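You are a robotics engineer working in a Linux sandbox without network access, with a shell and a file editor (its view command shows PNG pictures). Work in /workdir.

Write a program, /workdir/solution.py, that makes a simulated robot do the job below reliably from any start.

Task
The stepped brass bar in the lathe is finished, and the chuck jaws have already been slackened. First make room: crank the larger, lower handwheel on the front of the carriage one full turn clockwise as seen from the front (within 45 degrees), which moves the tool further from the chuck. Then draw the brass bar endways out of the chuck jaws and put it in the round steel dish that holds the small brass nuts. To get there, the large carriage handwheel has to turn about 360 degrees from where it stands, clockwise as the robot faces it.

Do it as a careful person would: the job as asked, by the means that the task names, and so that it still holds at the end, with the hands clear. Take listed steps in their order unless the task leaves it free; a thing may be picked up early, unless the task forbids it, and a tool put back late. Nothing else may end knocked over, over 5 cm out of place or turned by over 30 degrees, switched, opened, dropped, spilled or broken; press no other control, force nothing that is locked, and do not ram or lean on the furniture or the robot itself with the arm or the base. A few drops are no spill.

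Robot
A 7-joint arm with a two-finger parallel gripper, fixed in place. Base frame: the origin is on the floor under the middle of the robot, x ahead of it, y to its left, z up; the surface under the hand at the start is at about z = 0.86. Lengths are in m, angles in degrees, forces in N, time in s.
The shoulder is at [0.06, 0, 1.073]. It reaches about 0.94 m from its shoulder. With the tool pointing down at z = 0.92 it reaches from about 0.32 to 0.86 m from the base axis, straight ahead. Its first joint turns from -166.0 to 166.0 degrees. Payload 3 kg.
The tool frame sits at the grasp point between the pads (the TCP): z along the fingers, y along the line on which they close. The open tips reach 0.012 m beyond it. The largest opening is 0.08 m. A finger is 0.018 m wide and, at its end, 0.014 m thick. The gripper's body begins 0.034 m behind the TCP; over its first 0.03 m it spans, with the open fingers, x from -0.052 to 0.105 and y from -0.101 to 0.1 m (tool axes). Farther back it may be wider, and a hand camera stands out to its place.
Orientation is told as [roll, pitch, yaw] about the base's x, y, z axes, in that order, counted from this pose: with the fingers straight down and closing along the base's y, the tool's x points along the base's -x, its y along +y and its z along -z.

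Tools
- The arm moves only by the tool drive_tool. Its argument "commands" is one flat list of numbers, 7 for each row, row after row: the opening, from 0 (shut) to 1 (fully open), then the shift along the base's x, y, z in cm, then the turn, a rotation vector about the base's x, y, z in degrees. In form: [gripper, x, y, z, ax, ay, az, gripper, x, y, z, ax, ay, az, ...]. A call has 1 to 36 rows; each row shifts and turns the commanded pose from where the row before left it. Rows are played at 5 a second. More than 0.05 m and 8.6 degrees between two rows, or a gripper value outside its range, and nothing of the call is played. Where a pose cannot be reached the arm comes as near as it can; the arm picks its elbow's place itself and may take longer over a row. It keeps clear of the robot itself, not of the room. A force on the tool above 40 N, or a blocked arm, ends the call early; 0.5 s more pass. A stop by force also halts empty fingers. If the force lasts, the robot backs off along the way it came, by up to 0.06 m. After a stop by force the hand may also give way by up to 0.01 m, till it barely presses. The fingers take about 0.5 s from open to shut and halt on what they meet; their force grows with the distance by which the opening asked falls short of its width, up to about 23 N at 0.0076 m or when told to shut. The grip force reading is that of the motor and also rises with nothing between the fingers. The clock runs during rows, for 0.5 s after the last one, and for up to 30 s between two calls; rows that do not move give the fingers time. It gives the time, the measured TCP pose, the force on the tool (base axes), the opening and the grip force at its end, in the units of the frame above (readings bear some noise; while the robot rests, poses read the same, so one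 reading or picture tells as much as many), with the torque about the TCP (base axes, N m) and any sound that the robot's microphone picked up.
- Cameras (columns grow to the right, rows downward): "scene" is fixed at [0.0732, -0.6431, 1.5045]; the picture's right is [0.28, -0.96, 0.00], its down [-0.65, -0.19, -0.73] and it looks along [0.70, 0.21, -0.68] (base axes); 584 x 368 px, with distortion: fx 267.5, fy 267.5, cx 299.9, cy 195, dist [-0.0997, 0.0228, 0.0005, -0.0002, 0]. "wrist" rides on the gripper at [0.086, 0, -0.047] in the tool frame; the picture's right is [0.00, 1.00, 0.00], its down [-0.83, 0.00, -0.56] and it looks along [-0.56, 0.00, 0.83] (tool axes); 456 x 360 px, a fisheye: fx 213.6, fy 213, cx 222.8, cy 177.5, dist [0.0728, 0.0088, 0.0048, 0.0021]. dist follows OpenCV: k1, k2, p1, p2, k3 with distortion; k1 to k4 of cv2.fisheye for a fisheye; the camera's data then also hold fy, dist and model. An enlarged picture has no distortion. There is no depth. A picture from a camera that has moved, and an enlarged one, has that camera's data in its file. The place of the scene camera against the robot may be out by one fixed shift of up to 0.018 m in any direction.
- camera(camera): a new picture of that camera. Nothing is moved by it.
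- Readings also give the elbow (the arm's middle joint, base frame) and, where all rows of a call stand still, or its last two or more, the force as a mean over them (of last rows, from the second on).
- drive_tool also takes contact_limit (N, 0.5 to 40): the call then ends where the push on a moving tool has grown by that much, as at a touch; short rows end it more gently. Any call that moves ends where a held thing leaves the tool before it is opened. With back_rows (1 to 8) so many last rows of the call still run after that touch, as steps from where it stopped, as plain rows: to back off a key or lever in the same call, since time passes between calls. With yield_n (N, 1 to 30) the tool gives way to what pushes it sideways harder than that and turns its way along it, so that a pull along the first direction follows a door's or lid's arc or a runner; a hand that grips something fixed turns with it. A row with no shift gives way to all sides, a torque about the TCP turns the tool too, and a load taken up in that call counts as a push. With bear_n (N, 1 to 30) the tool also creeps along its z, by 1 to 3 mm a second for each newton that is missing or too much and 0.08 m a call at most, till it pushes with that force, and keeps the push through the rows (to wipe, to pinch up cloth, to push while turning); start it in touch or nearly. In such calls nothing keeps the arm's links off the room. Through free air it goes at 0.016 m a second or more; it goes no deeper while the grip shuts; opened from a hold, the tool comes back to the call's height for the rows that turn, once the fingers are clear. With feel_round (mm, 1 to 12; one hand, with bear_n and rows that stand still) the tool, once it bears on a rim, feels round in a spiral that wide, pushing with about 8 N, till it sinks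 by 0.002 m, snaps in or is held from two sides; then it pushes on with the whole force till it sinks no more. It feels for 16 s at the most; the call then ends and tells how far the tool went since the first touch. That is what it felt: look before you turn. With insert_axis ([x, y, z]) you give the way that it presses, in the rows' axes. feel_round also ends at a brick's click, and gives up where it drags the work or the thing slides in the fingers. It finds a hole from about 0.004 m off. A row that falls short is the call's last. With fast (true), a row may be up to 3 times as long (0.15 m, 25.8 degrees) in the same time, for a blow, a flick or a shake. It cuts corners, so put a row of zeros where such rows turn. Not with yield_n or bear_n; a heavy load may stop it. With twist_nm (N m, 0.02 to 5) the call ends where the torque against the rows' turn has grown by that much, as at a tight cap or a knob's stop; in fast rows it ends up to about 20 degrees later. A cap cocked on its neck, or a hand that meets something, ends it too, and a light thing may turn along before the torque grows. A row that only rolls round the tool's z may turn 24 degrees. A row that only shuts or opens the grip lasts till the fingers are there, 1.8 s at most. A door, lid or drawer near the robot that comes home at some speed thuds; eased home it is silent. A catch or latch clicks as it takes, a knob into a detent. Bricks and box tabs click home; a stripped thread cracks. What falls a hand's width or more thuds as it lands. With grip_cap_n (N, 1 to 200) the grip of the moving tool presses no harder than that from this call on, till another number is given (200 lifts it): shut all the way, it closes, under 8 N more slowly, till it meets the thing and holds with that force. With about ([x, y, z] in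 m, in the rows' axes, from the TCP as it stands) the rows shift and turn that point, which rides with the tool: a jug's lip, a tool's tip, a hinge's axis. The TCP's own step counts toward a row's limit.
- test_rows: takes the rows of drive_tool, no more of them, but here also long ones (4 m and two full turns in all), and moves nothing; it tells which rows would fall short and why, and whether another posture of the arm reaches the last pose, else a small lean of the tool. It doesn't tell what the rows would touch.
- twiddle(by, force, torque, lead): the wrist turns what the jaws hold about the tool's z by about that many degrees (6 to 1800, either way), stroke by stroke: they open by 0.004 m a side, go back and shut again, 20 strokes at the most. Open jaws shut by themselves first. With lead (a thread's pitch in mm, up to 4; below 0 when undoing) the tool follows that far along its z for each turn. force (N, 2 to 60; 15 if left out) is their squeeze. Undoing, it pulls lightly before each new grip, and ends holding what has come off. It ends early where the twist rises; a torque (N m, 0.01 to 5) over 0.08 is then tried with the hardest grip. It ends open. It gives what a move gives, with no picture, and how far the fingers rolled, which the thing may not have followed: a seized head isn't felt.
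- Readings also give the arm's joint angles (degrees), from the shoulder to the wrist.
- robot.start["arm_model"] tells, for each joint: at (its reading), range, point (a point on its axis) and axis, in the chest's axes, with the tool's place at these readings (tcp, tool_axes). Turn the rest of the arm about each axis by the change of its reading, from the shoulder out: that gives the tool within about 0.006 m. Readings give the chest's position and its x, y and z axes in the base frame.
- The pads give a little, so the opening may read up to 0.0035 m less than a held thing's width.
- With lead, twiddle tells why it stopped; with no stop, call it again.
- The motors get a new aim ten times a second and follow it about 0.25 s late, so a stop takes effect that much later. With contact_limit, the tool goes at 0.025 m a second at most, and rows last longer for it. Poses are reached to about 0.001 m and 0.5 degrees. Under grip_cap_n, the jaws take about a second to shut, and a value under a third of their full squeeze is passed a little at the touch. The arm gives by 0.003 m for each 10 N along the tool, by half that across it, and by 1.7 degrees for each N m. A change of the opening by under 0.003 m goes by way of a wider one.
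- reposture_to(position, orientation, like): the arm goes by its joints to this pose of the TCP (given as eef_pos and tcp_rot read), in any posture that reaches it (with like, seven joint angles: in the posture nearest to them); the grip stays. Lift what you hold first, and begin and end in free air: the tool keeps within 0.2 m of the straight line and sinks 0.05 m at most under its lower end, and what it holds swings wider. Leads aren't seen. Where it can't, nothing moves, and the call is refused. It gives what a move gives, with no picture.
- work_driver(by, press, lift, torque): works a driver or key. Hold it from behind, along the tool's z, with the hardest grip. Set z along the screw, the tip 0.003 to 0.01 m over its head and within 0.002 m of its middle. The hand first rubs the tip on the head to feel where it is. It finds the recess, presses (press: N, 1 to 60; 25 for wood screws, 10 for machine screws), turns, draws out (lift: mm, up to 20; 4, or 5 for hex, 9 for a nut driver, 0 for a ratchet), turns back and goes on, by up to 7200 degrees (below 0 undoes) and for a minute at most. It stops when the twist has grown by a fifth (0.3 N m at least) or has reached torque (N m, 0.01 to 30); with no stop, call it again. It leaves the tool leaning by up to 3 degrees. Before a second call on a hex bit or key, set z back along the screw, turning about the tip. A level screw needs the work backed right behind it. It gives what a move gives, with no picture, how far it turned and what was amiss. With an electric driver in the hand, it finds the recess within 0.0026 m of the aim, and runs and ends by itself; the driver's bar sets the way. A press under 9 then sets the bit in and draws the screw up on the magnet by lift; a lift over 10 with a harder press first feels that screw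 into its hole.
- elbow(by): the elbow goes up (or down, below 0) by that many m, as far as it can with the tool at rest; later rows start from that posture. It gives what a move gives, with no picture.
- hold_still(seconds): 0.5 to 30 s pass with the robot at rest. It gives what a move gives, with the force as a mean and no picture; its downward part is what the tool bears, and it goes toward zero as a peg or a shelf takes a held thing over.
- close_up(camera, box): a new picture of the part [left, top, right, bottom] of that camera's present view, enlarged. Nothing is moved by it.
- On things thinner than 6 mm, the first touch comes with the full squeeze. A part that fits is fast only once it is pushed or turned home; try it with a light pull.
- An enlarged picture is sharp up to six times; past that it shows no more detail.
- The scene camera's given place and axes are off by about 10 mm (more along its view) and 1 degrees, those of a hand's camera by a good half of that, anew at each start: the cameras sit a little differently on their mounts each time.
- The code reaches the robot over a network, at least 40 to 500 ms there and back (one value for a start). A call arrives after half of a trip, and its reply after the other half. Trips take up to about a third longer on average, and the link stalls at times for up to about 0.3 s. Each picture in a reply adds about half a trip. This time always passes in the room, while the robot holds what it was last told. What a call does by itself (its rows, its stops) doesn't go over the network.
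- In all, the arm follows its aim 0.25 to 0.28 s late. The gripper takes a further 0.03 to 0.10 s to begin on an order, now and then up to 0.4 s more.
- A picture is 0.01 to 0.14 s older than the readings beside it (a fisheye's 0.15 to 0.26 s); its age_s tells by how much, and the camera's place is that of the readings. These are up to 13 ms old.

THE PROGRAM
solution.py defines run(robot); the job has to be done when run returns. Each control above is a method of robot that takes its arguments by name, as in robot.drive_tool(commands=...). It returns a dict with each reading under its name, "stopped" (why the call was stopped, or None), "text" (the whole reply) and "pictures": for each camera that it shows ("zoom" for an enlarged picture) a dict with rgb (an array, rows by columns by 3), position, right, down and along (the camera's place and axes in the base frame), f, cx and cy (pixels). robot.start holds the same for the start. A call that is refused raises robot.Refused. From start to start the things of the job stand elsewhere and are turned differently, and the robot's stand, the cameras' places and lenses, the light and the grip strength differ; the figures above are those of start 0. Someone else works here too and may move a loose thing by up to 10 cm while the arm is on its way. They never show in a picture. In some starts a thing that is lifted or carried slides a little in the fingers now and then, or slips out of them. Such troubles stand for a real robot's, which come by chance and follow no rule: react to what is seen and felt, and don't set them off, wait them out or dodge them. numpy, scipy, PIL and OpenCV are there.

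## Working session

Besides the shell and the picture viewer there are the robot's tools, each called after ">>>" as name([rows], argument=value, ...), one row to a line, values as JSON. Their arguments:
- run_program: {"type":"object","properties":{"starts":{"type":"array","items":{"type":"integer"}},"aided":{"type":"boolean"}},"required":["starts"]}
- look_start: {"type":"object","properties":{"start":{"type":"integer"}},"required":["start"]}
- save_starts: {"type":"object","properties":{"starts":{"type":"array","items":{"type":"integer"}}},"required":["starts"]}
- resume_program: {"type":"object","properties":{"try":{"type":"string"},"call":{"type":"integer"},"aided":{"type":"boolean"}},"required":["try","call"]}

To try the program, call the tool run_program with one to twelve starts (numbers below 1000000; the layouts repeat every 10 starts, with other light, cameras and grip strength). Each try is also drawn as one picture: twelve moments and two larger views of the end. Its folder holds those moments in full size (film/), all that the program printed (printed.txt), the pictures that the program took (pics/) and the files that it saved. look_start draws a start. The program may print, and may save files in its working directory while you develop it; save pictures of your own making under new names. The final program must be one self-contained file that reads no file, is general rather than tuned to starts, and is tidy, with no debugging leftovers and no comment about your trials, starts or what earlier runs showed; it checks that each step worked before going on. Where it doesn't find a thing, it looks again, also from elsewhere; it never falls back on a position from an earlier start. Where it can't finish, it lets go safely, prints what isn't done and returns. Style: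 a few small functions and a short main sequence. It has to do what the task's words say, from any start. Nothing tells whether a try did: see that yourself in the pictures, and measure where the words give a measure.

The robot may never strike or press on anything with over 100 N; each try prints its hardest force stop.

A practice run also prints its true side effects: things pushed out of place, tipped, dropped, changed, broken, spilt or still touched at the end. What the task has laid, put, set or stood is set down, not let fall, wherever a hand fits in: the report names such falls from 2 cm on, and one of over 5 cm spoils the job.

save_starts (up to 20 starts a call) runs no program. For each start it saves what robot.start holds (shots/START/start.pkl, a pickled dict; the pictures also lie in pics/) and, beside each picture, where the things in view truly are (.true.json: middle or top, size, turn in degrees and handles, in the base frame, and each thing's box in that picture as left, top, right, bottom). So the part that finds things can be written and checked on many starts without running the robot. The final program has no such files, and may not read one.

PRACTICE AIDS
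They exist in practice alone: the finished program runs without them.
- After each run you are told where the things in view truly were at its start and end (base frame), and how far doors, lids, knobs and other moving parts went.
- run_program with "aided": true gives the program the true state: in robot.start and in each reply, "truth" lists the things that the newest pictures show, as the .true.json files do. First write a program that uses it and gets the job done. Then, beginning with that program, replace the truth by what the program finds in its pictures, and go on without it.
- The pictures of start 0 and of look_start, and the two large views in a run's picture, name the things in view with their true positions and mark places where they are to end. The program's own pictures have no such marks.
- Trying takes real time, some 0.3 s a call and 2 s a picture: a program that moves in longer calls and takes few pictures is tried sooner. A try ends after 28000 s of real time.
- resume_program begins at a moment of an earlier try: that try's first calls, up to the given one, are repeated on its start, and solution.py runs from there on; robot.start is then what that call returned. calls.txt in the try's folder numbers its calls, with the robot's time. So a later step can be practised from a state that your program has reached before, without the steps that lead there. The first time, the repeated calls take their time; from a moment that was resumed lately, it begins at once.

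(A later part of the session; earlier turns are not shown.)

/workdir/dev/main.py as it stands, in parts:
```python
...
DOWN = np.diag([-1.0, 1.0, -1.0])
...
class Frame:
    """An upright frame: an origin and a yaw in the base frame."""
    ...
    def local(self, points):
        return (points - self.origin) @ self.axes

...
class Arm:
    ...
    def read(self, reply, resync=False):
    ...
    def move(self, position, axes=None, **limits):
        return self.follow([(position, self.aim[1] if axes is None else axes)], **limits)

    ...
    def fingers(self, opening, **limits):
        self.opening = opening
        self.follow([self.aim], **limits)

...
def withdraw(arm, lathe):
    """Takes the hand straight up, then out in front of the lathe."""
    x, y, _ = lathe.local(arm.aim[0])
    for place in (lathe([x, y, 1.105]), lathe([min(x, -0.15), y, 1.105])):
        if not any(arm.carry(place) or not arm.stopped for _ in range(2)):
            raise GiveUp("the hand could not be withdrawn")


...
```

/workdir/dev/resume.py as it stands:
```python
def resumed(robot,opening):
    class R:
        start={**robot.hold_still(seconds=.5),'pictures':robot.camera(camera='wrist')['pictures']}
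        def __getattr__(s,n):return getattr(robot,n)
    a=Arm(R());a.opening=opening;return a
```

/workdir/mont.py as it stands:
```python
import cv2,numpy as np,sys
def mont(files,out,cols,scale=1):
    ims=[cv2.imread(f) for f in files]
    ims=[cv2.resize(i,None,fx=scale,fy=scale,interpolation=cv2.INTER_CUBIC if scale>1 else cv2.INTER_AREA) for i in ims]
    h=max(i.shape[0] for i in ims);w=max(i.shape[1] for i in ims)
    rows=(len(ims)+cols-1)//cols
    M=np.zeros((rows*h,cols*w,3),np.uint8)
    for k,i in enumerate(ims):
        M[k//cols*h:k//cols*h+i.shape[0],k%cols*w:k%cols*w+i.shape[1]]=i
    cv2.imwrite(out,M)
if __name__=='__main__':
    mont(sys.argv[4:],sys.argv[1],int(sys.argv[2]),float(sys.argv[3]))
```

View /workdir/m1.png

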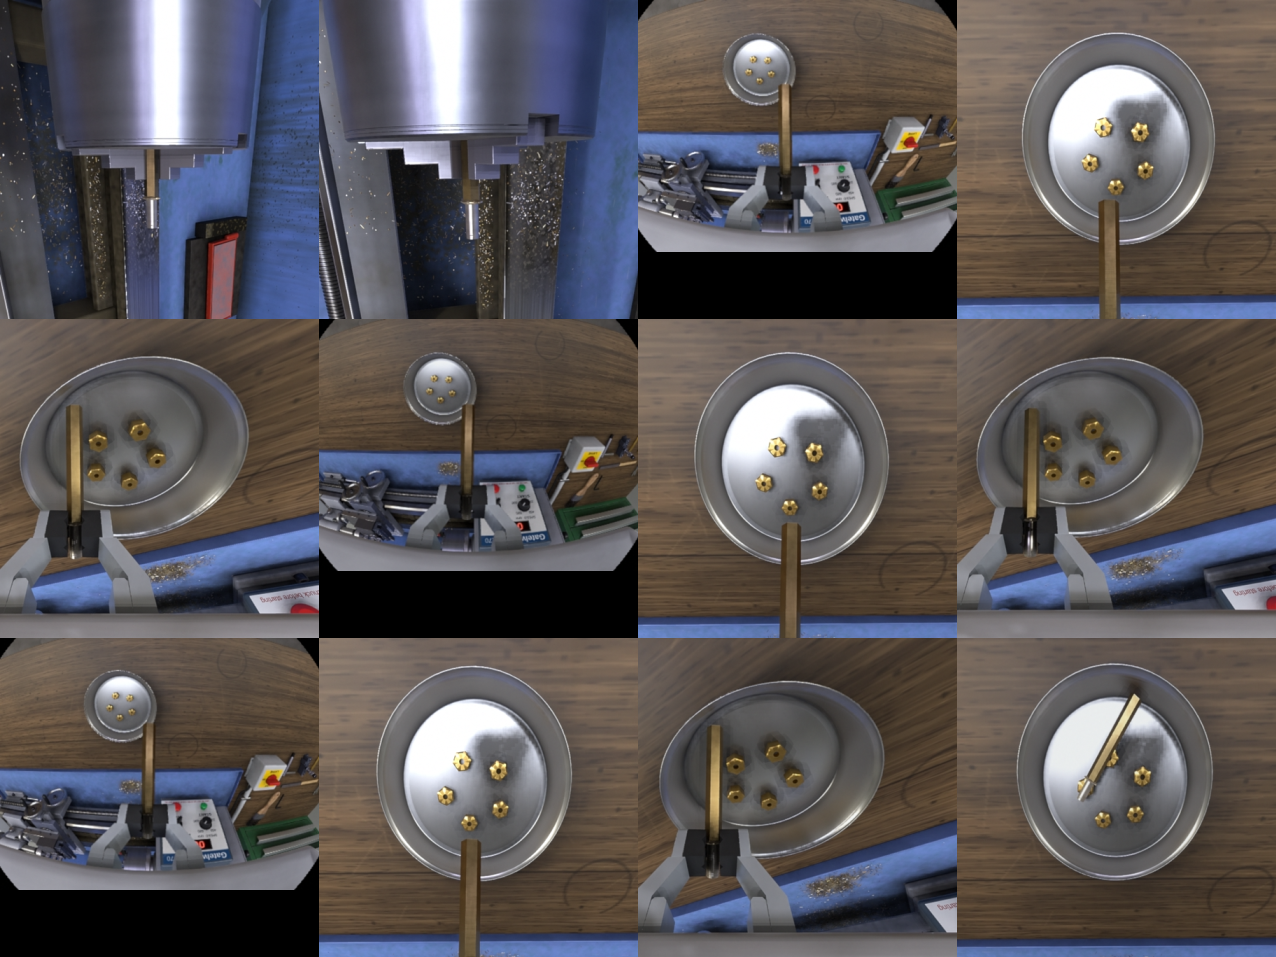

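```bash
cd /workdir && cat dev/dbg.py; echo ------; cat dev/resume.py; echo -----; cat dev/inj.py; echo ----; sed -n '80,103p' runs/031_start7752/calls.txt; ls runs/031_start7752/film
```

```text
# ---- dev only: tracing
def _trace(name,fmt):
    f=globals()[name]
    def g(*a,**k):
        r=f(*a,**k);print(name,fmt(r,*a),end=' | ');return r
    globals()[name]=g
_fr=lambda f:None if f is None else (np.round(f.origin,3).tolist(),round(float(f.yaw)))
_trace('see_wheel',lambda r,*a:r[1])
_trace('see_dish',lambda r,*a:_fr(r[0])[0][:2])
_trace('find_bar',lambda r,*a:_fr(r))
_trace('pull_bar',lambda r,arm,*a:arm.width)
_trace('pick_up',lambda r,arm,*a:(arm.width,arm.position[2]))
_trace('lay_in_dish',lambda r,*a:'')
_read=Arm.read
def _r(self,reply,resync=False):
    ok=_read(self,reply,resync)
    if not ok:print('STOP',(reply.get('stopped') or 'reach')[15:60],end=' | ')
    return ok
Arm.read=_r
------

def resumed(robot,opening):
    class R:
        start={**robot.hold_still(seconds=.5),'pictures':robot.camera(camera='wrist')['pictures']}
        def __getattr__(s,n):return getattr(robot,n)
    a=Arm(R());a.opening=opening;return a
-----

# ---- dev only: lets the bar fall part way through the n-th carrying move after the draw
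PLAN={}
_draw=draw_bar
def draw_bar(arm,lathe):
    _draw(arm,lathe)
    key=(round(lathe.origin[0],1),round(lathe.origin[1],1))
    plan=dict(PLAN.get(key,PLAN.get(None,{})));count=[0];carry=arm.carry
    def c(position,axes=None,**k):
        if arm.opening==0 and arm.holds_bar():
            count[0]+=1
            if count[0] in plan:
                f=plan[count[0]];p,R=arm.aim
                R2=R if axes is None else Rotation.from_rotvec(f*Rotation.from_matrix(axes@R.T).as_rotvec()).as_matrix()@R
                arm.move(p+f*(position-p),R2);arm.fingers(.02);arm.fingers(0)
                print('DROP at',np.round(lathe.local(arm.position),2),end=' | ')
                return carry(arm.aim[0])
        return carry(position,axes,**k)
    arm.carry=c
----
80 121.8 s drive_tool
81 124.3 s reposture_to
82 125.7 s drive_tool
83 127.3 s drive_tool
84 128.5 s hold_still
85 128.7 s close_up
86 131.0 s drive_tool
87 132.2 s hold_still
88 132.4 s close_up
89 134.0 s drive_tool
90 136.3 s drive_tool
91 139.0 s drive_tool
92 140.1 s drive_tool
93 141.0 s drive_tool
94 142.7 s drive_tool
95 143.8 s drive_tool
96 145.5 s drive_tool
97 146.6 s drive_tool
98 147.4 s drive_tool
99 150.7 s drive_tool
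100 151.8 s drive_tool
101 153.9 s drive_tool
102 157.0 s drive_tool
103 158.2 s hold_still
00_0s.png
01_20s.png
02_37s.png
03_48s.png
04_66s.png
05_84s.png
06_102s.png
07_122s.png
08_144s.png
09_161s.png
10_192s.png
11_216s.png
```

```bash
cd /workdir && files=""; for d in runs/030_start5* runs/031_start*; do f=$(ls $d/pics/*_wrist.png | sed -n 2p); n=$(ls $d/pics/*_wrist.png | wc -l); echo $d $f $n; done
```

```text
runs/030_start50 runs/030_start50/pics/128_wrist.png 3
runs/030_start51 runs/030_start51/pics/128_wrist.png 3
runs/030_start52 runs/030_start52/pics/005_wrist.png 4
runs/030_start53 runs/030_start53/pics/128_wrist.png 3
runs/030_start54 runs/030_start54/pics/127_wrist.png 3
runs/030_start55 runs/030_start55/pics/131_wrist.png 3
runs/030_start56 runs/030_start56/pics/127_wrist.png 3
runs/030_start57 runs/030_start57/pics/127_wrist.png 3
runs/030_start58 runs/030_start58/pics/128_wrist.png 3
runs/030_start59 runs/030_start59/pics/128_wrist.png 3
runs/031_start123457 runs/031_start123457/pics/127_wrist.png 3
runs/031_start1370 runs/031_start1370/pics/129_wrist.png 3
runs/031_start20481 runs/031_start20481/pics/129_wrist.png 3
runs/031_start2713 runs/031_start2713/pics/128_wrist.png 3
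runs/031_start310943 runs/031_start310943/pics/128_wrist.png 3
runs/031_start40096 runs/031_start40096/pics/128_wrist.png 3
runs/031_start4406 runs/031_start4406/pics/128_wrist.png 3
runs/031_start58614 runs/031_start58614/pics/131_wrist.png 3
runs/031_start654329 runs/031_start654329/pics/128_wrist.png 3
runs/031_start7752 runs/031_start7752/pics/128_wrist.png 5
runs/031_start86028 runs/031_start86028/pics/004_wrist.png 4
runs/031_start999125 runs/031_start999125/pics/004_wrist.png 4
```

```bash
cd /workdir && python3 - <<'EOF'
import glob,cv2,numpy as np
ims=[]
for d in sorted(glob.glob('runs/030_start5*'))+sorted(glob.glob('runs/031_start*')):
    f=[x for x in sorted(glob.glob(d+'/pics/*_wrist.png')) if int(x.split('/')[-1][:3])>100][0]
    im=cv2.imread(f)[90:350,165:285].copy()
    cv2.putText(im,d.split('start')[1],(2,14),0,.5,(255,255,255),1)
    ims.append(im)
M=np.vstack([np.hstack(ims[:11]),np.hstack(ims[11:22])])
cv2.imwrite('m1.png',M)
EOF
cat > dev/e20.py <<'EOF'

# ---- dev only: per-call trace with truth while drawing the bar
_draw0=draw_bar
def draw_bar(arm,lathe):
    rd=arm.read
    def r(reply,resync=False):
        ok=rd(reply,resync)
        t=arm.robot.camera(camera='wrist') if 'hold' not in reply.get('text','')[:0] else {}
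        b=[x for x in t.get('truth',[]) if 'stepped' in str(x.get('name'))]
        print(reply.get('time'),'tcp',np.round(lathe.local(arm.position),4),'w',arm.width,'F',np.round(arm.force@lathe.axes,1),'g',reply.get('grasp_force'),reply.get('stopped'),
              'bar',np.round(lathe.local(np.array(b[0]['middle'])),4) if b else None)
        return ok
    arm.read=r
    _draw0(arm,lathe)
    withdraw(arm,lathe)
    raise SystemExit
EOF
python3 - <<'EOF'
import json,glob
f=glob.glob('/workdir/shots/*/pics/*wrist.true.json')[0]
print(open(f).read()[:600])
EOF
```

```text
{"time_s": 0.0, "things": [{"name": "large carriage handwheel", "centre": [0.616, -0.289, 0.92], "handles": [[0.594, -0.289, 0.952]], "moves": "turns", "axis": [1.0, 0.0, 0.0], "pivot": [0.636, -0.289, 0.918], "now": 1890.0, "shut_open": [0.0, 360.0], "box": [52, 137, 84, 163]}, {"name": "stepped brass bar", "centre": [0.76, -0.077, 1.051], "size": [0.008, 0.009, 0.08], "yaw": 0.0, "tilt": 90, "foot_top_z": [1.046, 1.055]}, {"name": "steel parts dish", "centre": [0.448, 0.032, 0.881], "size": [0.15, 0.146, 0.042], "yaw": -24.0, "tilt": 0, "foot_top_z": [0.86, 0.902], "box": [147, 28, 226, 106]
```

View /workdir/m1.png

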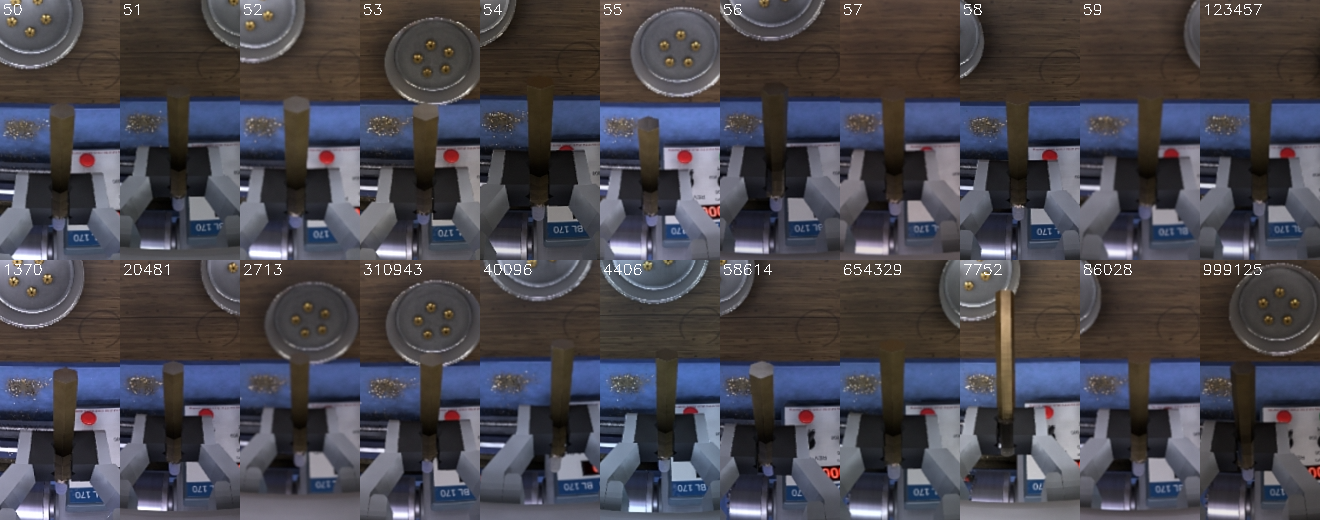

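```bash
cd /workdir && cp solution.py dev/v3.py && cat dev/main.py > solution.py && cat >> solution.py <<'EOF'

def run(robot):
    L=Frame([.654,.245,0],45)
    s=robot.start
    print('stopped',s.get('stopped'),'tcp',np.round(L.local(np.array(s['eef_pos'])),4),'w',s['gripper_width'],'F',np.round(np.array(s['force'])@L.axes,1),'g',s['grasp_force'], s.get('text','')[-200:])
    for cam in ('wrist','scene'):
        t=robot.camera(camera=cam)
        for x in t.get('truth',[]):
            if 'stepped' in x['name']:print(cam,np.round(L.local(np.array(x['centre'])),4),x.get('yaw'),x.get('tilt'))
EOF
```

```text
(no output)
```

>>> resume_program(try="031_start7752", call=94, aided=true)

```text
start 7752: the program ran to its end; ended at 138 s after 2 calls; force stops 0; side effects: brass blank is still touched; picture: runs/032_start7752/film.png
truly, at the start (base frame, m): large carriage handwheel middle [0.64, 0.231, 0.92], turned to 1890.0 degrees (shut 0.0, open 360.0); stepped brass bar middle [0.592, 0.483, 1.051], turned 45.0 degrees; steel parts dish middle [0.296, 0.218, 0.881], turned -35.0 degrees; direction switch middle [0.394, 0.486, 0.985], turned to 45.0 degrees (shut -45.0, open 45.0); speed dial middle [0.34, 0.541, 0.987], turned to 40.0 degrees (shut -120.0, open 120.0); black rubber mat middle [0.47, 0.613, 1.127], turned -45.0 degrees; red stop button middle [0.392, 0.488, 0.932], slid to -0.0 (shut 0.0, open 0.005); green start button middle [0.336, 0.546, 0.932], slid to -0.0 (shut 0.0, open 0.005); spare union nut middle [0.287, 0.242, 0.878], turned 11.0 degrees; chuck jaw middle [0.574, 0.469, 1.045], slid to 0.0008 (shut -0.001, open 0.009); spare union nut middle [0.316, 0.233, 0.878], turned -12.0 degrees; lathe chuck middle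 [0.564, 0.511, 1.052], turned to -0.0 degrees (shut 0.0, open 360.0); spare union nut middle [0.27, 0.217, 0.878], turned 34.0 degrees; chuck jaw middle [0.594, 0.488, 1.075], slid to 0.0008 (shut -0.001, open 0.009); spare union nut middle [0.317, 0.203, 0.878], turned -35.0 degrees; spare union nut middle [0.288, 0.193, 0.878], turned 57.0 degrees
truly, at the end (base frame, m): large carriage handwheel middle [0.655, 0.217, 0.92], turned to 2253.0 degrees (shut 0.0, open 360.0); stepped brass bar middle [0.61, 0.465, 1.051], turned 39.0 degrees; steel parts dish middle [0.296, 0.218, 0.881], turned -35.0 degrees; lathe chuck middle [0.564, 0.511, 1.052], turned to -0.0 degrees (shut 0.0, open 360.0); swarf-covered tool holder middle [0.684, 0.321, 1.073], turned -45.0 degrees; tool post lever middle [0.688, 0.264, 1.101], turned to 0.0 degrees (shut 0.0, open 90.0); top slide middle [0.718, 0.267, 1.038], slid to -0.0 (shut -0.008, open 0.03); cross slide middle [0.733, 0.272, 1.004], slid to 0.0 (shut -0.02, open 0.012); lathe carriage middle [0.76, 0.285, 0.967], slid to 0.1252 (shut -0.024, open 0.13); black rubber mat middle [0.47, 0.613, 1.127], turned -45.0 degrees; direction switch middle [0.394, 0.486, 0.985], turned to 45.0 degrees (shut -45.0, open 45.0); cross slide handwheel middle [0.64, 0.183, 0.998], turned to 0.2 degrees (shut 0.0, open 360.0); red stop button middle [0.392, 0.488, 0.932], slid to -0.0 (shut 0.0, open 0.005); speed dial middle [0.34, 0.541, 0.987], turned to 40.0 degrees (shut -120.0, open 120.0); feed lever middle [0.718, 0.158, 0.93], turned to 0.1 degrees (shut 0.0, open 50.0); black square steel bar middle [0.883, 0.647, 0.873], turned -45.0 degrees
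truly, parts that move: large carriage handwheel turns from 0 (shut) to 360 (open) degrees: 1890 at the start, 1890 to 2253 on the way, 2253 at the end; direction switch turns from -45 (shut) to 45 (open) degrees: 45 at the start, 45 to 45 on the way, 45 at the end; speed dial turns from -120 (shut) to 120 (open) degrees: 40 at the start, 40 to 40 on the way, 40 at the end; red stop button slides from 0 (shut) to 5 (open) mm: -0 at the start, -0 to -0 on the way, -0 at the end; green start button slides from 0 (shut) to 5 (open) mm: -0 at the start, -0 to -0 on the way, -0 at the end; chuck jaw slides from -1 (shut) to 9 (open) mm: 0.8 at the start, 0.8 to 0.8 on the way, 0.8 at the end; lathe chuck turns from 0 (shut) to 360 (open) degrees: -0 at the start, -0 to -0 on the way, -0 at the end; tool post lever turns from 0 (shut) to 90 (open) degrees: 0 at the start, 0 to 0 on the way, 0 at the end
stopped None tcp [0.1232 0.1597 1.0556] w 0.0076 F [-2.2 -0.2 -0.1] g 24.2 2.8]
elbow: [0.2353, 0.1112, 1.3254]
joints allow a turn about the tool's z of: [50.0, -310.0]
chest position: [-0.0001, 0.0001, 1.0728]
chest axes: [[1.0, 0.0, 0.0], [0.0, 1.0, 0.0], [0.0, 0.0, 1.0]]
wrist [0.1245 0.1867 1.051 ] 39.0 91
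scene [0.1245 0.1867 1.051 ] 39.0 91
```

>>> resume_program(try="031_start7752", call=99, aided=true)

```text
start 7752: the program ran to its end; ended at 145 s after 2 calls; force stops 0; side effects: brass blank is still touched; picture: runs/033_start7752/film.png
truly, at the start (base frame, m): large carriage handwheel middle [0.64, 0.231, 0.92], turned to 1890.0 degrees (shut 0.0, open 360.0); stepped brass bar middle [0.592, 0.483, 1.051], turned 45.0 degrees; steel parts dish middle [0.296, 0.218, 0.881], turned -35.0 degrees; direction switch middle [0.394, 0.486, 0.985], turned to 45.0 degrees (shut -45.0, open 45.0); speed dial middle [0.34, 0.541, 0.987], turned to 40.0 degrees (shut -120.0, open 120.0); black rubber mat middle [0.47, 0.613, 1.127], turned -45.0 degrees; red stop button middle [0.392, 0.488, 0.932], slid to -0.0 (shut 0.0, open 0.005); green start button middle [0.336, 0.546, 0.932], slid to -0.0 (shut 0.0, open 0.005); spare union nut middle [0.287, 0.242, 0.878], turned 11.0 degrees; chuck jaw middle [0.574, 0.469, 1.045], slid to 0.0008 (shut -0.001, open 0.009); spare union nut middle [0.316, 0.233, 0.878], turned -12.0 degrees; lathe chuck middle [0.564, 0.511, 1.052], turned to -0.0 degrees (shut 0.0, open 360.0); spare union nut middle [0.27, 0.217, 0.878], turned 34.0 degrees; chuck jaw middle [0.594, 0.488, 1.075], slid to 0.0008 (shut -0.001, open 0.009); spare union nut middle [0.317, 0.203, 0.878], turned -35.0 degrees; spare union nut middle [0.288, 0.193, 0.878], turned 57.0 degrees
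truly, at the end (base frame, m): large carriage handwheel middle [0.655, 0.217, 0.92], turned to 2253.0 degrees (shut 0.0, open 360.0); stepped brass bar middle [0.643, 0.433, 1.049], turned 41.0 degrees; steel parts dish middle [0.296, 0.218, 0.881], turned -35.0 degrees; chuck jaw middle [0.594, 0.488, 1.075], slid to 0.0008 (shut -0.001, open 0.009); chuck jaw middle [0.574, 0.469, 1.045], slid to 0.0008 (shut -0.001, open 0.009); lathe chuck middle [0.564, 0.511, 1.052], turned to -0.0 degrees (shut 0.0, open 360.0); swarf-covered tool holder middle [0.684, 0.321, 1.073], turned -45.0 degrees; tool post lever middle [0.688, 0.264, 1.101], turned to 0.0 degrees (shut 0.0, open 90.0); top slide middle [0.718, 0.267, 1.038], slid to -0.0 (shut -0.008, open 0.03); cross slide middle [0.733, 0.272, 1.004], slid to 0.0 (shut -0.02, open 0.012); lathe carriage middle [0.76, 0.285, 0.967], slid to 0.1252 (shut -0.024, open 0.13); cross slide handwheel middle [0.64, 0.183, 0.998], turned to 0.2 degrees (shut 0.0, open 360.0); black rubber mat middle [0.47, 0.613, 1.127], turned -45.0 degrees; direction switch middle [0.394, 0.486, 0.985], turned to 45.0 degrees (shut -45.0, open 45.0); red stop button middle [0.392, 0.488, 0.932], slid to -0.0 (shut 0.0, open 0.005); feed lever middle [0.718, 0.158, 0.93], turned to 0.1 degrees (shut 0.0, open 50.0)
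truly, parts that move: large carriage handwheel turns from 0 (shut) to 360 (open) degrees: 1890 at the start, 1890 to 2253 on the way, 2253 at the end; direction switch turns from -45 (shut) to 45 (open) degrees: 45 at the start, 45 to 45 on the way, 45 at the end; speed dial turns from -120 (shut) to 120 (open) degrees: 40 at the start, 40 to 40 on the way, 40 at the end; red stop button slides from 0 (shut) to 5 (open) mm: -0 at the start, -0 to -0 on the way, -0 at the end; green start button slides from 0 (shut) to 5 (open) mm: -0 at the start, -0 to -0 on the way, -0 at the end; chuck jaw slides from -1 (shut) to 9 (open) mm: 0.8 at the start, 0.8 to 0.8 on the way, 0.8 at the end; lathe chuck turns from 0 (shut) to 360 (open) degrees: -0 at the start, -0 to -0 on the way, -0 at the end; tool post lever turns from 0 (shut) to 90 (open) degrees: 0 at the start, 0 to 0 on the way, 0 at the end
stopped None tcp [0.1233 0.1401 1.0555] w 0.008 F [-1.7 -0.3 -0.2] g 24.2 
elbow: [0.2413, 0.1082, 1.3224]
joints allow a turn about the tool's z of: [50.0, -310.0]
chest position: [-0.0, 0.0001, 1.0728]
chest axes: [[1.0, 0.0, -0.0001], [0.0, 1.0, 0.0], [0.0001, 0.0, 1.0]]
wrist [0.1252 0.1407 1.049 ] 41.0 96
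scene [0.1252 0.1407 1.049 ] 41.0 96
```

```bash
cd /workdir && cat dev/main.py > solution.py && cat >> solution.py <<'EOF'

def run(robot):
    s=robot.start
    R=Rotation.from_euler("xyz", s["tcp_rot"], degrees=True).as_matrix() @ DOWN;p=np.array(s['eef_pos'])
    print('stopped',s.get('stopped'),'tcp',p,'w',s['gripper_width'],'F',s['force'],'T',s['ft_torque'],'g',s['grasp_force'])
    t=robot.camera(camera='wrist')
    for x in t.get('truth',[]):
        if 'stepped' in x['name']:print('bar in tool',np.round((np.array(x['centre'])-p)@R,4),x.get('yaw'),x.get('tilt'))
EOF
```

```text
(no output)
```

>>> resume_program(try="031_start7752", call=103, aided=true)

```text
start 7752: the program ran to its end; ended at 152 s after 1 calls; force stops 0; side effects: brass blank is still touched; picture: runs/034_start7752/film.png
truly, at the start (base frame, m): large carriage handwheel middle [0.64, 0.231, 0.92], turned to 1890.0 degrees (shut 0.0, open 360.0); stepped brass bar middle [0.592, 0.483, 1.051], turned 45.0 degrees; steel parts dish middle [0.296, 0.218, 0.881], turned -35.0 degrees; direction switch middle [0.394, 0.486, 0.985], turned to 45.0 degrees (shut -45.0, open 45.0); speed dial middle [0.34, 0.541, 0.987], turned to 40.0 degrees (shut -120.0, open 120.0); black rubber mat middle [0.47, 0.613, 1.127], turned -45.0 degrees; red stop button middle [0.392, 0.488, 0.932], slid to -0.0 (shut 0.0, open 0.005); green start button middle [0.336, 0.546, 0.932], slid to -0.0 (shut 0.0, open 0.005); spare union nut middle [0.287, 0.242, 0.878], turned 11.0 degrees; chuck jaw middle [0.574, 0.469, 1.045], slid to 0.0008 (shut -0.001, open 0.009); spare union nut middle [0.316, 0.233, 0.878], turned -12.0 degrees; lathe chuck middle [0.564, 0.511, 1.052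], turned to -0.0 degrees (shut 0.0, open 360.0); spare union nut middle [0.27, 0.217, 0.878], turned 34.0 degrees; chuck jaw middle [0.594, 0.488, 1.075], slid to 0.0008 (shut -0.001, open 0.009); spare union nut middle [0.317, 0.203, 0.878], turned -35.0 degrees; spare union nut middle [0.288, 0.193, 0.878], turned 57.0 degrees
truly, at the end (base frame, m): large carriage handwheel middle [0.655, 0.217, 0.92], turned to 2253.0 degrees (shut 0.0, open 360.0); stepped brass bar middle [0.258, 0.274, 1.133], turned 136.0 degrees; steel parts dish middle [0.296, 0.218, 0.881], turned -35.0 degrees; spare union nut middle [0.287, 0.242, 0.878], turned 11.0 degrees; spare union nut middle [0.27, 0.217, 0.878], turned 34.0 degrees; spare union nut middle [0.316, 0.233, 0.878], turned -12.0 degrees; spare union nut middle [0.288, 0.193, 0.878], turned 57.0 degrees; spare union nut middle [0.317, 0.203, 0.878], turned -35.0 degrees; direction switch middle [0.394, 0.486, 0.985], turned to 45.0 degrees (shut -45.0, open 45.0); speed dial middle [0.34, 0.541, 0.987], turned to 40.0 degrees (shut -120.0, open 120.0); red stop button middle [0.392, 0.488, 0.932], slid to -0.0 (shut 0.0, open 0.005); green start button middle [0.336, 0.546, 0.932], slid to -0.0 (shut 0.0, open 0.005); chuck jaw middle [0.574, 0.469, 1.045], slid to 0.0008 (shut -0.001, open 0.009); lathe chuck middle [0.564, 0.511, 1.052], turned to -0.0 degrees (shut 0.0, open 360.0); black rubber mat middle [0.47, 0.613, 1.127], turned -45.0 degrees; chuck jaw middle [0.594, 0.488, 1.075], slid to 0.0008 (shut -0.001, open 0.009)
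truly, parts that move: large carriage handwheel turns from 0 (shut) to 360 (open) degrees: 1890 at the start, 1890 to 2253 on the way, 2253 at the end; direction switch turns from -45 (shut) to 45 (open) degrees: 45 at the start, 45 to 45 on the way, 45 at the end; speed dial turns from -120 (shut) to 120 (open) degrees: 40 at the start, 40 to 40 on the way, 40 at the end; red stop button slides from 0 (shut) to 5 (open) mm: -0 at the start, -0 to -0 on the way, -0 at the end; green start button slides from 0 (shut) to 5 (open) mm: -0 at the start, -0 to -0 on the way, -0 at the end; chuck jaw slides from -1 (shut) to 9 (open) mm: 0.8 at the start, 0.8 to 0.8 on the way, 0.8 at the end; lathe chuck turns from 0 (shut) to 360 (open) degrees: -0 at the start, -0 to -0 on the way, -0 at the end; tool post lever turns from 0 (shut) to 90 (open) degrees: 0 at the start, 0 to 0 on the way, 0 at the end
stopped None tcp [0.2581 0.2739 1.1402] w 0.0077 F [-1.2, -1.4, -0.5] T [0.02, 0.01, 0.04] g 23.7
bar in tool [-0.      0.0001  0.0072] 136.0 87
```

```bash
cd /workdir && cp dev/main.py solution.py && python3 - <<'EOF'
import glob,numpy as np
for d in sorted(glob.glob('runs/030_start5*'))+sorted(glob.glob('runs/031_start*'))+['runs/034_start7752']:
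    L=[l.split() for l in open(d+'/calls.txt') if l[0].isdigit()]
    k=[i for i,l in enumerate(L) if l[3]=='reposture_to']
    if len(k)<2: print(d,len(L),L[:3]);continue
    t=np.array([float(l[1]) for l in L])
    print(d[5:].ljust(18),np.round(np.diff(t[k[1]+7:k[1]+22]),1))
EOF
python3 mont.py m1.png 3 1.0 runs/031_start7752/pics/128_wrist.png $(ls runs/034_start7752/pics/*wrist.png | tail -1) $(ls runs/033_start7752/pics/*wrist.png | tail -1); cat dev/off.py | head -40
```

```text
030_start50        [1.7 1.4 3.3 1.1 1.  1.8 1.1 1.8 1.2 1.  2.6 1.1 3.  3.1]
030_start51        [1.6 3.1 2.7 1.1 0.8 1.8 1.  1.7 1.1 0.9 2.5 1.1 2.3 3.1]
030_start52        [2.6 1.3 2.8 1.3 1.1 1.8 1.3 1.9 1.2 1.1 2.6 1.3 2.4 3.3]
030_start53        [2.3 1.3 2.6 1.  0.9 2.4 1.  1.9 1.  0.8 2.5 1.  2.2 3. ]
030_start54        [1.5 1.  2.7 1.  0.8 1.7 0.8 1.7 1.  0.8 2.5 1.  2.2 3. ]
030_start55        [2.3 1.6 3.2 1.5 1.2 2.1 1.5 2.  1.4 1.4 3.  1.5 2.6 3.5]
030_start56        [1.7 2.4 2.6 1.1 0.9 1.7 0.9 1.7 1.1 0.9 2.5 1.1 2.2 3.1]
030_start57        [1.6 1.6 2.6 1.  0.9 1.7 0.8 1.7 1.  0.9 2.4 1.2 2.2 3.1]
030_start58        [1.7 1.  3.2 1.  0.9 1.7 0.8 1.7 1.  0.9 2.5 1.  2.2 3.3]
030_start59        [2.4 1.8 2.7 1.1 0.9 1.7 1.3 1.8 1.1 0.8 2.6 1.  2.5 3.1]
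031_start123457    [1.5 1.4 3.1 1.  0.7 1.7 1.  1.6 1.  0.8 2.4 1.  2.1 3. ]
031_start1370      [2.  2.2 2.9 1.4 1.2 2.  1.3 2.  1.4 1.9 3.6 1.4 2.5 3.4]
031_start20481     [2.1 1.3 3.1 1.3 1.1 2.  1.3 2.  1.3 1.1 2.8 1.3 2.5 3.4]
031_start2713      [1.6 1.6 3.3 1.2 1.  1.8 1.2 1.8 1.1 1.  2.6 1.1 2.2 3.1]
031_start310943    [1.8 1.3 2.8 1.3 1.  1.9 1.4 1.8 1.4 1.  2.7 1.3 2.4 3.3]
031_start40096     [1.6 1.8 2.6 1.3 0.8 1.7 1.  1.7 1.  0.9 2.5 1.  2.2 3. ]
031_start4406      [2.3 1.1 2.6 1.  0.9 1.7 1.  1.7 1.  1.  2.5 1.  2.2 3.1]
031_start58614     [1.8 1.3 2.8 1.1 1.  1.8 1.1 1.8 1.2 0.9 1.6 0.9 0.9 2.6]
031_start654329    [1.6 1.  2.6 1.  0.8 1.6 1.  1.6 1.  0.8 2.5 0.9 2.5 3. ]
031_start7752      [1.6 2.3 2.7 1.1 0.9 1.7 1.1 1.7 1.1 0.8 3.3 1.1 2.1 3.1]
031_start86028     [1.7 1.2 2.9 1.1 1.  1.9 1.2 1.8 1.2 1.  2.7 1.2 2.4 3.2]
031_start999125    [1.5 1.  3.1 0.7 0.8 1.7 1.  1.6 0.9 0.8 2.4 0.9 2.  3. ]
034_start7752      [ 1.6  2.3  2.7  1.1  0.9  1.7  1.1  1.7  1.1  0.8 -3.1  1.1  2.2  3. ]
import json,glob,sys,time,pickle
exec(open('/workdir/dev/main.py').read())
np.set_printoptions(precision=1,suppress=True,linewidth=170)
LAY={0:(.689,.21,45),1:(.654,.245,45),3:(.636,-.289,0),4:(.583,.316,45),6:(.686,-.289,0),8:(.442,.528,45),9:(.387,-.654,-45)}
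LAY.update({7:LAY[0],2:LAY[1],5:LAY[4]})
def true_frame(s):x,y,a=LAY[s%10];return Frame([x,y,0],a)
def pic(f):
    p=json.load(open(f[:-4]+'.json'));p['rgb']=cv2.imread(f)[:,:,::-1].copy();return View(p)
def zooms(r):
    V=[pic(f) for f in sorted(glob.glob(f'/workdir/runs/{r}/pics/*zoom.png'))]
    e=camera_error(V[:4]);return [v.corrected(e) for v in V],true_frame(int(r.split('start')[1])),e
def draw(v,frame,tubes,sc=1.,gain=1.3,im=None,col=(0,255,0)):
    if im is None:im=cv2.resize(np.clip(v.rgb[:,:,::-1]*gain,0,255).astype(np.uint8),None,fx=sc,fy=sc,interpolation=cv2.INTER_CUBIC).copy()
    for m,dr,th in tubes:
        m,dr=frame(m),dr@frame.axes.T;a=np.cross(dr,m-v.position);h=th/np.sqrt(1-th**2/(a**2).sum(1,keepdims=True))
        for s in(1,-1):
            for u,w in v.pixels(m+s*h*unit(a)):cv2.circle(im,(int((u+.5)*sc),int((w+.5)*sc)),1,col,-1)
    return im
```

View /workdir/m1.png

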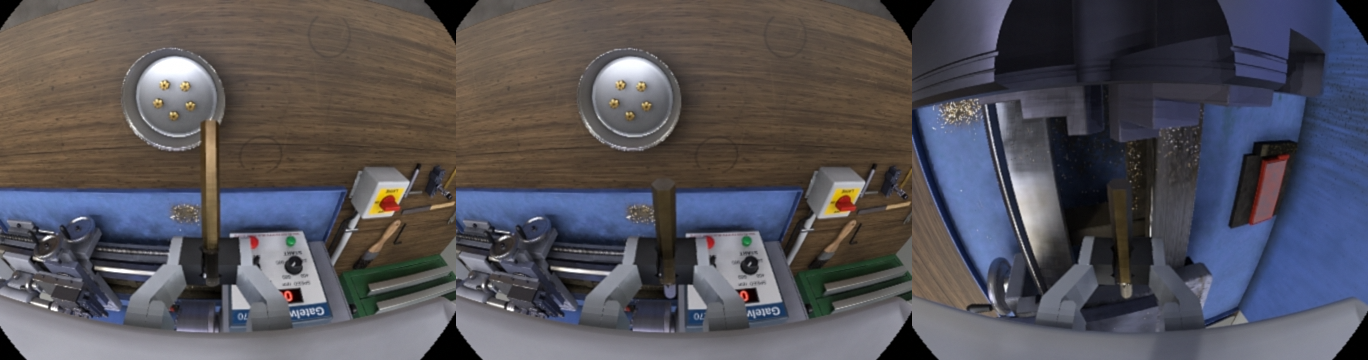

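```bash
cd /workdir
cat > dev/e20.py <<'EOF'

LAY={0:(.689,.21,45),1:(.654,.245,45),3:(.636,-.289,0),4:(.583,.316,45),6:(.686,-.289,0),8:(.442,.528,45),9:(.387,-.654,-45)}
def run(robot):
    arm=resumed(robot,.022)
    L=min((Frame([x,y,0],a) for x,y,a in LAY.values()),key=lambda f:np.linalg.norm(f.local(arm.position)[:2]-[.124,.186]))
    def show(tag):
        t=robot.camera(camera='wrist');b=[x for x in t['truth'] if 'stepped' in x['name']]
        h=robot.hold_still(seconds=.5)
        print(tag,'tcp',np.round(1000*L.local(arm.position)).astype(int),'w',arm.width,'F',np.round(np.array(h['force'])@L.axes,1),'bar',*( (np.round(1000*L.local(np.array(b[0]['centre']))).astype(int),b[0]['tilt'],b[0]['yaw']) if b else ()))
    show('open');arm.fingers(0,grip_cap_n=200);show('shut');g=arm.aim[0]
    for d in (4,8,12,16,20,24,28,34,46):
        arm.move(g+L.axes@[0,-d/1000,-SLANT*d/1000],contact_limit=25);show(d)
SLANT=0
EOF
cat dev/main.py dev/resume.py dev/e20.py > solution.py; grep -n reposture runs/031_start58614/calls.txt runs/031_start1370/calls.txt
```

```text
runs/031_start58614/calls.txt:15:15 23.5 s reposture_to
runs/031_start58614/calls.txt:81:81 131.9 s reposture_to
runs/031_start1370/calls.txt:15:15 27.3 s reposture_to
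runs/031_start1370/calls.txt:81:81 151.6 s reposture_to
```

>>> resume_program(try="031_start7752", call=96, aided=true)

```text
start 7752: the program ran to its end; ended at 167 s after 34 calls; force stops 0; side effects: brass blank is still touched; picture: runs/035_start7752/film.png
truly, at the start (base frame, m): large carriage handwheel middle [0.64, 0.231, 0.92], turned to 1890.0 degrees (shut 0.0, open 360.0); stepped brass bar middle [0.592, 0.483, 1.051], turned 45.0 degrees; steel parts dish middle [0.296, 0.218, 0.881], turned -35.0 degrees; direction switch middle [0.394, 0.486, 0.985], turned to 45.0 degrees (shut -45.0, open 45.0); speed dial middle [0.34, 0.541, 0.987], turned to 40.0 degrees (shut -120.0, open 120.0); black rubber mat middle [0.47, 0.613, 1.127], turned -45.0 degrees; red stop button middle [0.392, 0.488, 0.932], slid to -0.0 (shut 0.0, open 0.005); green start button middle [0.336, 0.546, 0.932], slid to -0.0 (shut 0.0, open 0.005); spare union nut middle [0.287, 0.242, 0.878], turned 11.0 degrees; chuck jaw middle [0.574, 0.469, 1.045], slid to 0.0008 (shut -0.001, open 0.009); spare union nut middle [0.316, 0.233, 0.878], turned -12.0 degrees; lathe chuck middle [0.564, 0.511, 1.052], turned to -0.0 degrees (shut 0.0, open 360.0); spare union nut middle [0.27, 0.217, 0.878], turned 34.0 degrees; chuck jaw middle [0.594, 0.488, 1.075], slid to 0.0008 (shut -0.001, open 0.009); spare union nut middle [0.317, 0.203, 0.878], turned -35.0 degrees; spare union nut middle [0.288, 0.193, 0.878], turned 57.0 degrees
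truly, at the end (base frame, m): large carriage handwheel middle [0.655, 0.217, 0.92], turned to 2253.0 degrees (shut 0.0, open 360.0); stepped brass bar middle [0.642, 0.433, 1.049], turned 41.0 degrees; steel parts dish middle [0.296, 0.218, 0.881], turned -35.0 degrees; chuck jaw middle [0.594, 0.488, 1.075], slid to 0.0008 (shut -0.001, open 0.009); chuck jaw middle [0.574, 0.469, 1.045], slid to 0.0008 (shut -0.001, open 0.009); lathe chuck middle [0.564, 0.511, 1.052], turned to -0.0 degrees (shut 0.0, open 360.0); swarf-covered tool holder middle [0.684, 0.321, 1.073], turned -45.0 degrees; tool post lever middle [0.688, 0.264, 1.101], turned to 0.0 degrees (shut 0.0, open 90.0); top slide middle [0.718, 0.267, 1.038], slid to -0.0 (shut -0.008, open 0.03); cross slide middle [0.733, 0.272, 1.004], slid to 0.0 (shut -0.02, open 0.012); lathe carriage middle [0.76, 0.285, 0.967], slid to 0.1252 (shut -0.024, open 0.13); cross slide handwheel middle [0.64, 0.183, 0.998], turned to 0.2 degrees (shut 0.0, open 360.0); black rubber mat middle [0.47, 0.613, 1.127], turned -45.0 degrees; direction switch middle [0.394, 0.486, 0.985], turned to 45.0 degrees (shut -45.0, open 45.0); red stop button middle [0.392, 0.488, 0.932], slid to -0.0 (shut 0.0, open 0.005); feed lever middle [0.718, 0.158, 0.93], turned to 0.1 degrees (shut 0.0, open 50.0)
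truly, parts that move: large carriage handwheel turns from 0 (shut) to 360 (open) degrees: 1890 at the start, 1890 to 2253 on the way, 2253 at the end; direction switch turns from -45 (shut) to 45 (open) degrees: 45 at the start, 45 to 45 on the way, 45 at the end; speed dial turns from -120 (shut) to 120 (open) degrees: 40 at the start, 40 to 40 on the way, 40 at the end; red stop button slides from 0 (shut) to 5 (open) mm: -0 at the start, -0 to -0 on the way, -0 at the end; green start button slides from 0 (shut) to 5 (open) mm: -0 at the start, -0 to -0 on the way, -0 at the end; chuck jaw slides from -1 (shut) to 9 (open) mm: 0.8 at the start, 0.8 to 0.8 on the way, 0.8 at the end; lathe chuck turns from 0 (shut) to 360 (open) degrees: -0 at the start, -0 to -0 on the way, -0 at the end; tool post lever turns from 0 (shut) to 90 (open) degrees: 0 at the start, 0 to 0 on the way, 0 at the end
open tcp [ 123  185 1056] w 0.0226 F [-0.4  0.5  0. ] bar
shut tcp [ 123  185 1056] w 0.0078 F [-1.1 -0.8  0.7] bar
4 tcp [ 122  182 1056] w 0.0078 F [ 0.4 -0.4  0.5] bar
8 tcp [ 123  178 1056] w 0.0078 F [ 0.   0.3 -0.6] bar
12 tcp [ 122  173 1056] w 0.0078 F [-0.7 -0.1 -0.3] bar
16 tcp [ 122  169 1056] w 0.0078 F [ 0.4 -0.4  0. ] bar
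20 tcp [ 122  165 1056] w 0.0078 F [-0.2 -0.1  1. ] bar
24 tcp [ 122  162 1056] w 0.0078 F [-1.3  0.  -0.9] bar [ 124  163 1049] 96 41.0
28 tcp [ 122  158 1056] w 0.0078 F [-0.2 -0.1  0.2] bar [ 124  160 1049] 96 41.0
34 tcp [ 122  153 1056] w 0.0078 F [0.1 0.4 0.2] bar [ 124  153 1049] 96 41.0
46 tcp [ 122  140 1056] w 0.0078 F [-0.6  1.1 -0.3] bar [ 124  141 1049] 96 41.0
```

```bash
cd /workdir && cat > dev/e20.py <<'EOF'

LAY={0:(.689,.21,45),1:(.654,.245,45),3:(.636,-.289,0),4:(.583,.316,45),6:(.686,-.289,0),8:(.442,.528,45),9:(.387,-.654,-45)}
def run(robot):
    arm=resumed(robot,.022)
    L=min((Frame([x,y,0],a) for x,y,a in LAY.values()),key=lambda f:np.linalg.norm(f.local(arm.position)[:2]-[.124,.186]))
    def show(tag):
        b=[x for c in ('wrist','scene') for x in robot.camera(camera=c)['truth'] if 'stepped' in x['name']]
        print(tag,'tcp',np.round(1000*L.local(arm.position),1),'w',arm.width,'F',np.round(arm.force@L.axes,1),'bar',*( (np.round(1000*L.local(np.array(b[0]['centre']))).astype(int),b[0]['tilt'],b[0]['yaw']) if b else ()))
    rd=arm.read
    def r(reply,resync=False):
        if reply.get('stopped'):print(reply['stopped'])
        return rd(reply,resync)
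    arm.read=r
    show('open');arm.fingers(0,grip_cap_n=200);show('shut');g=arm.aim[0]
    for k in range(4):
        ok=arm.move(g+L.axes@[0,-.046,0],contact_limit=LIMIT);show(k)
        if ok:break
LIMIT=4
EOF
cat dev/main.py dev/resume.py dev/e20.py > solution.py
```

```text
(no output)
```

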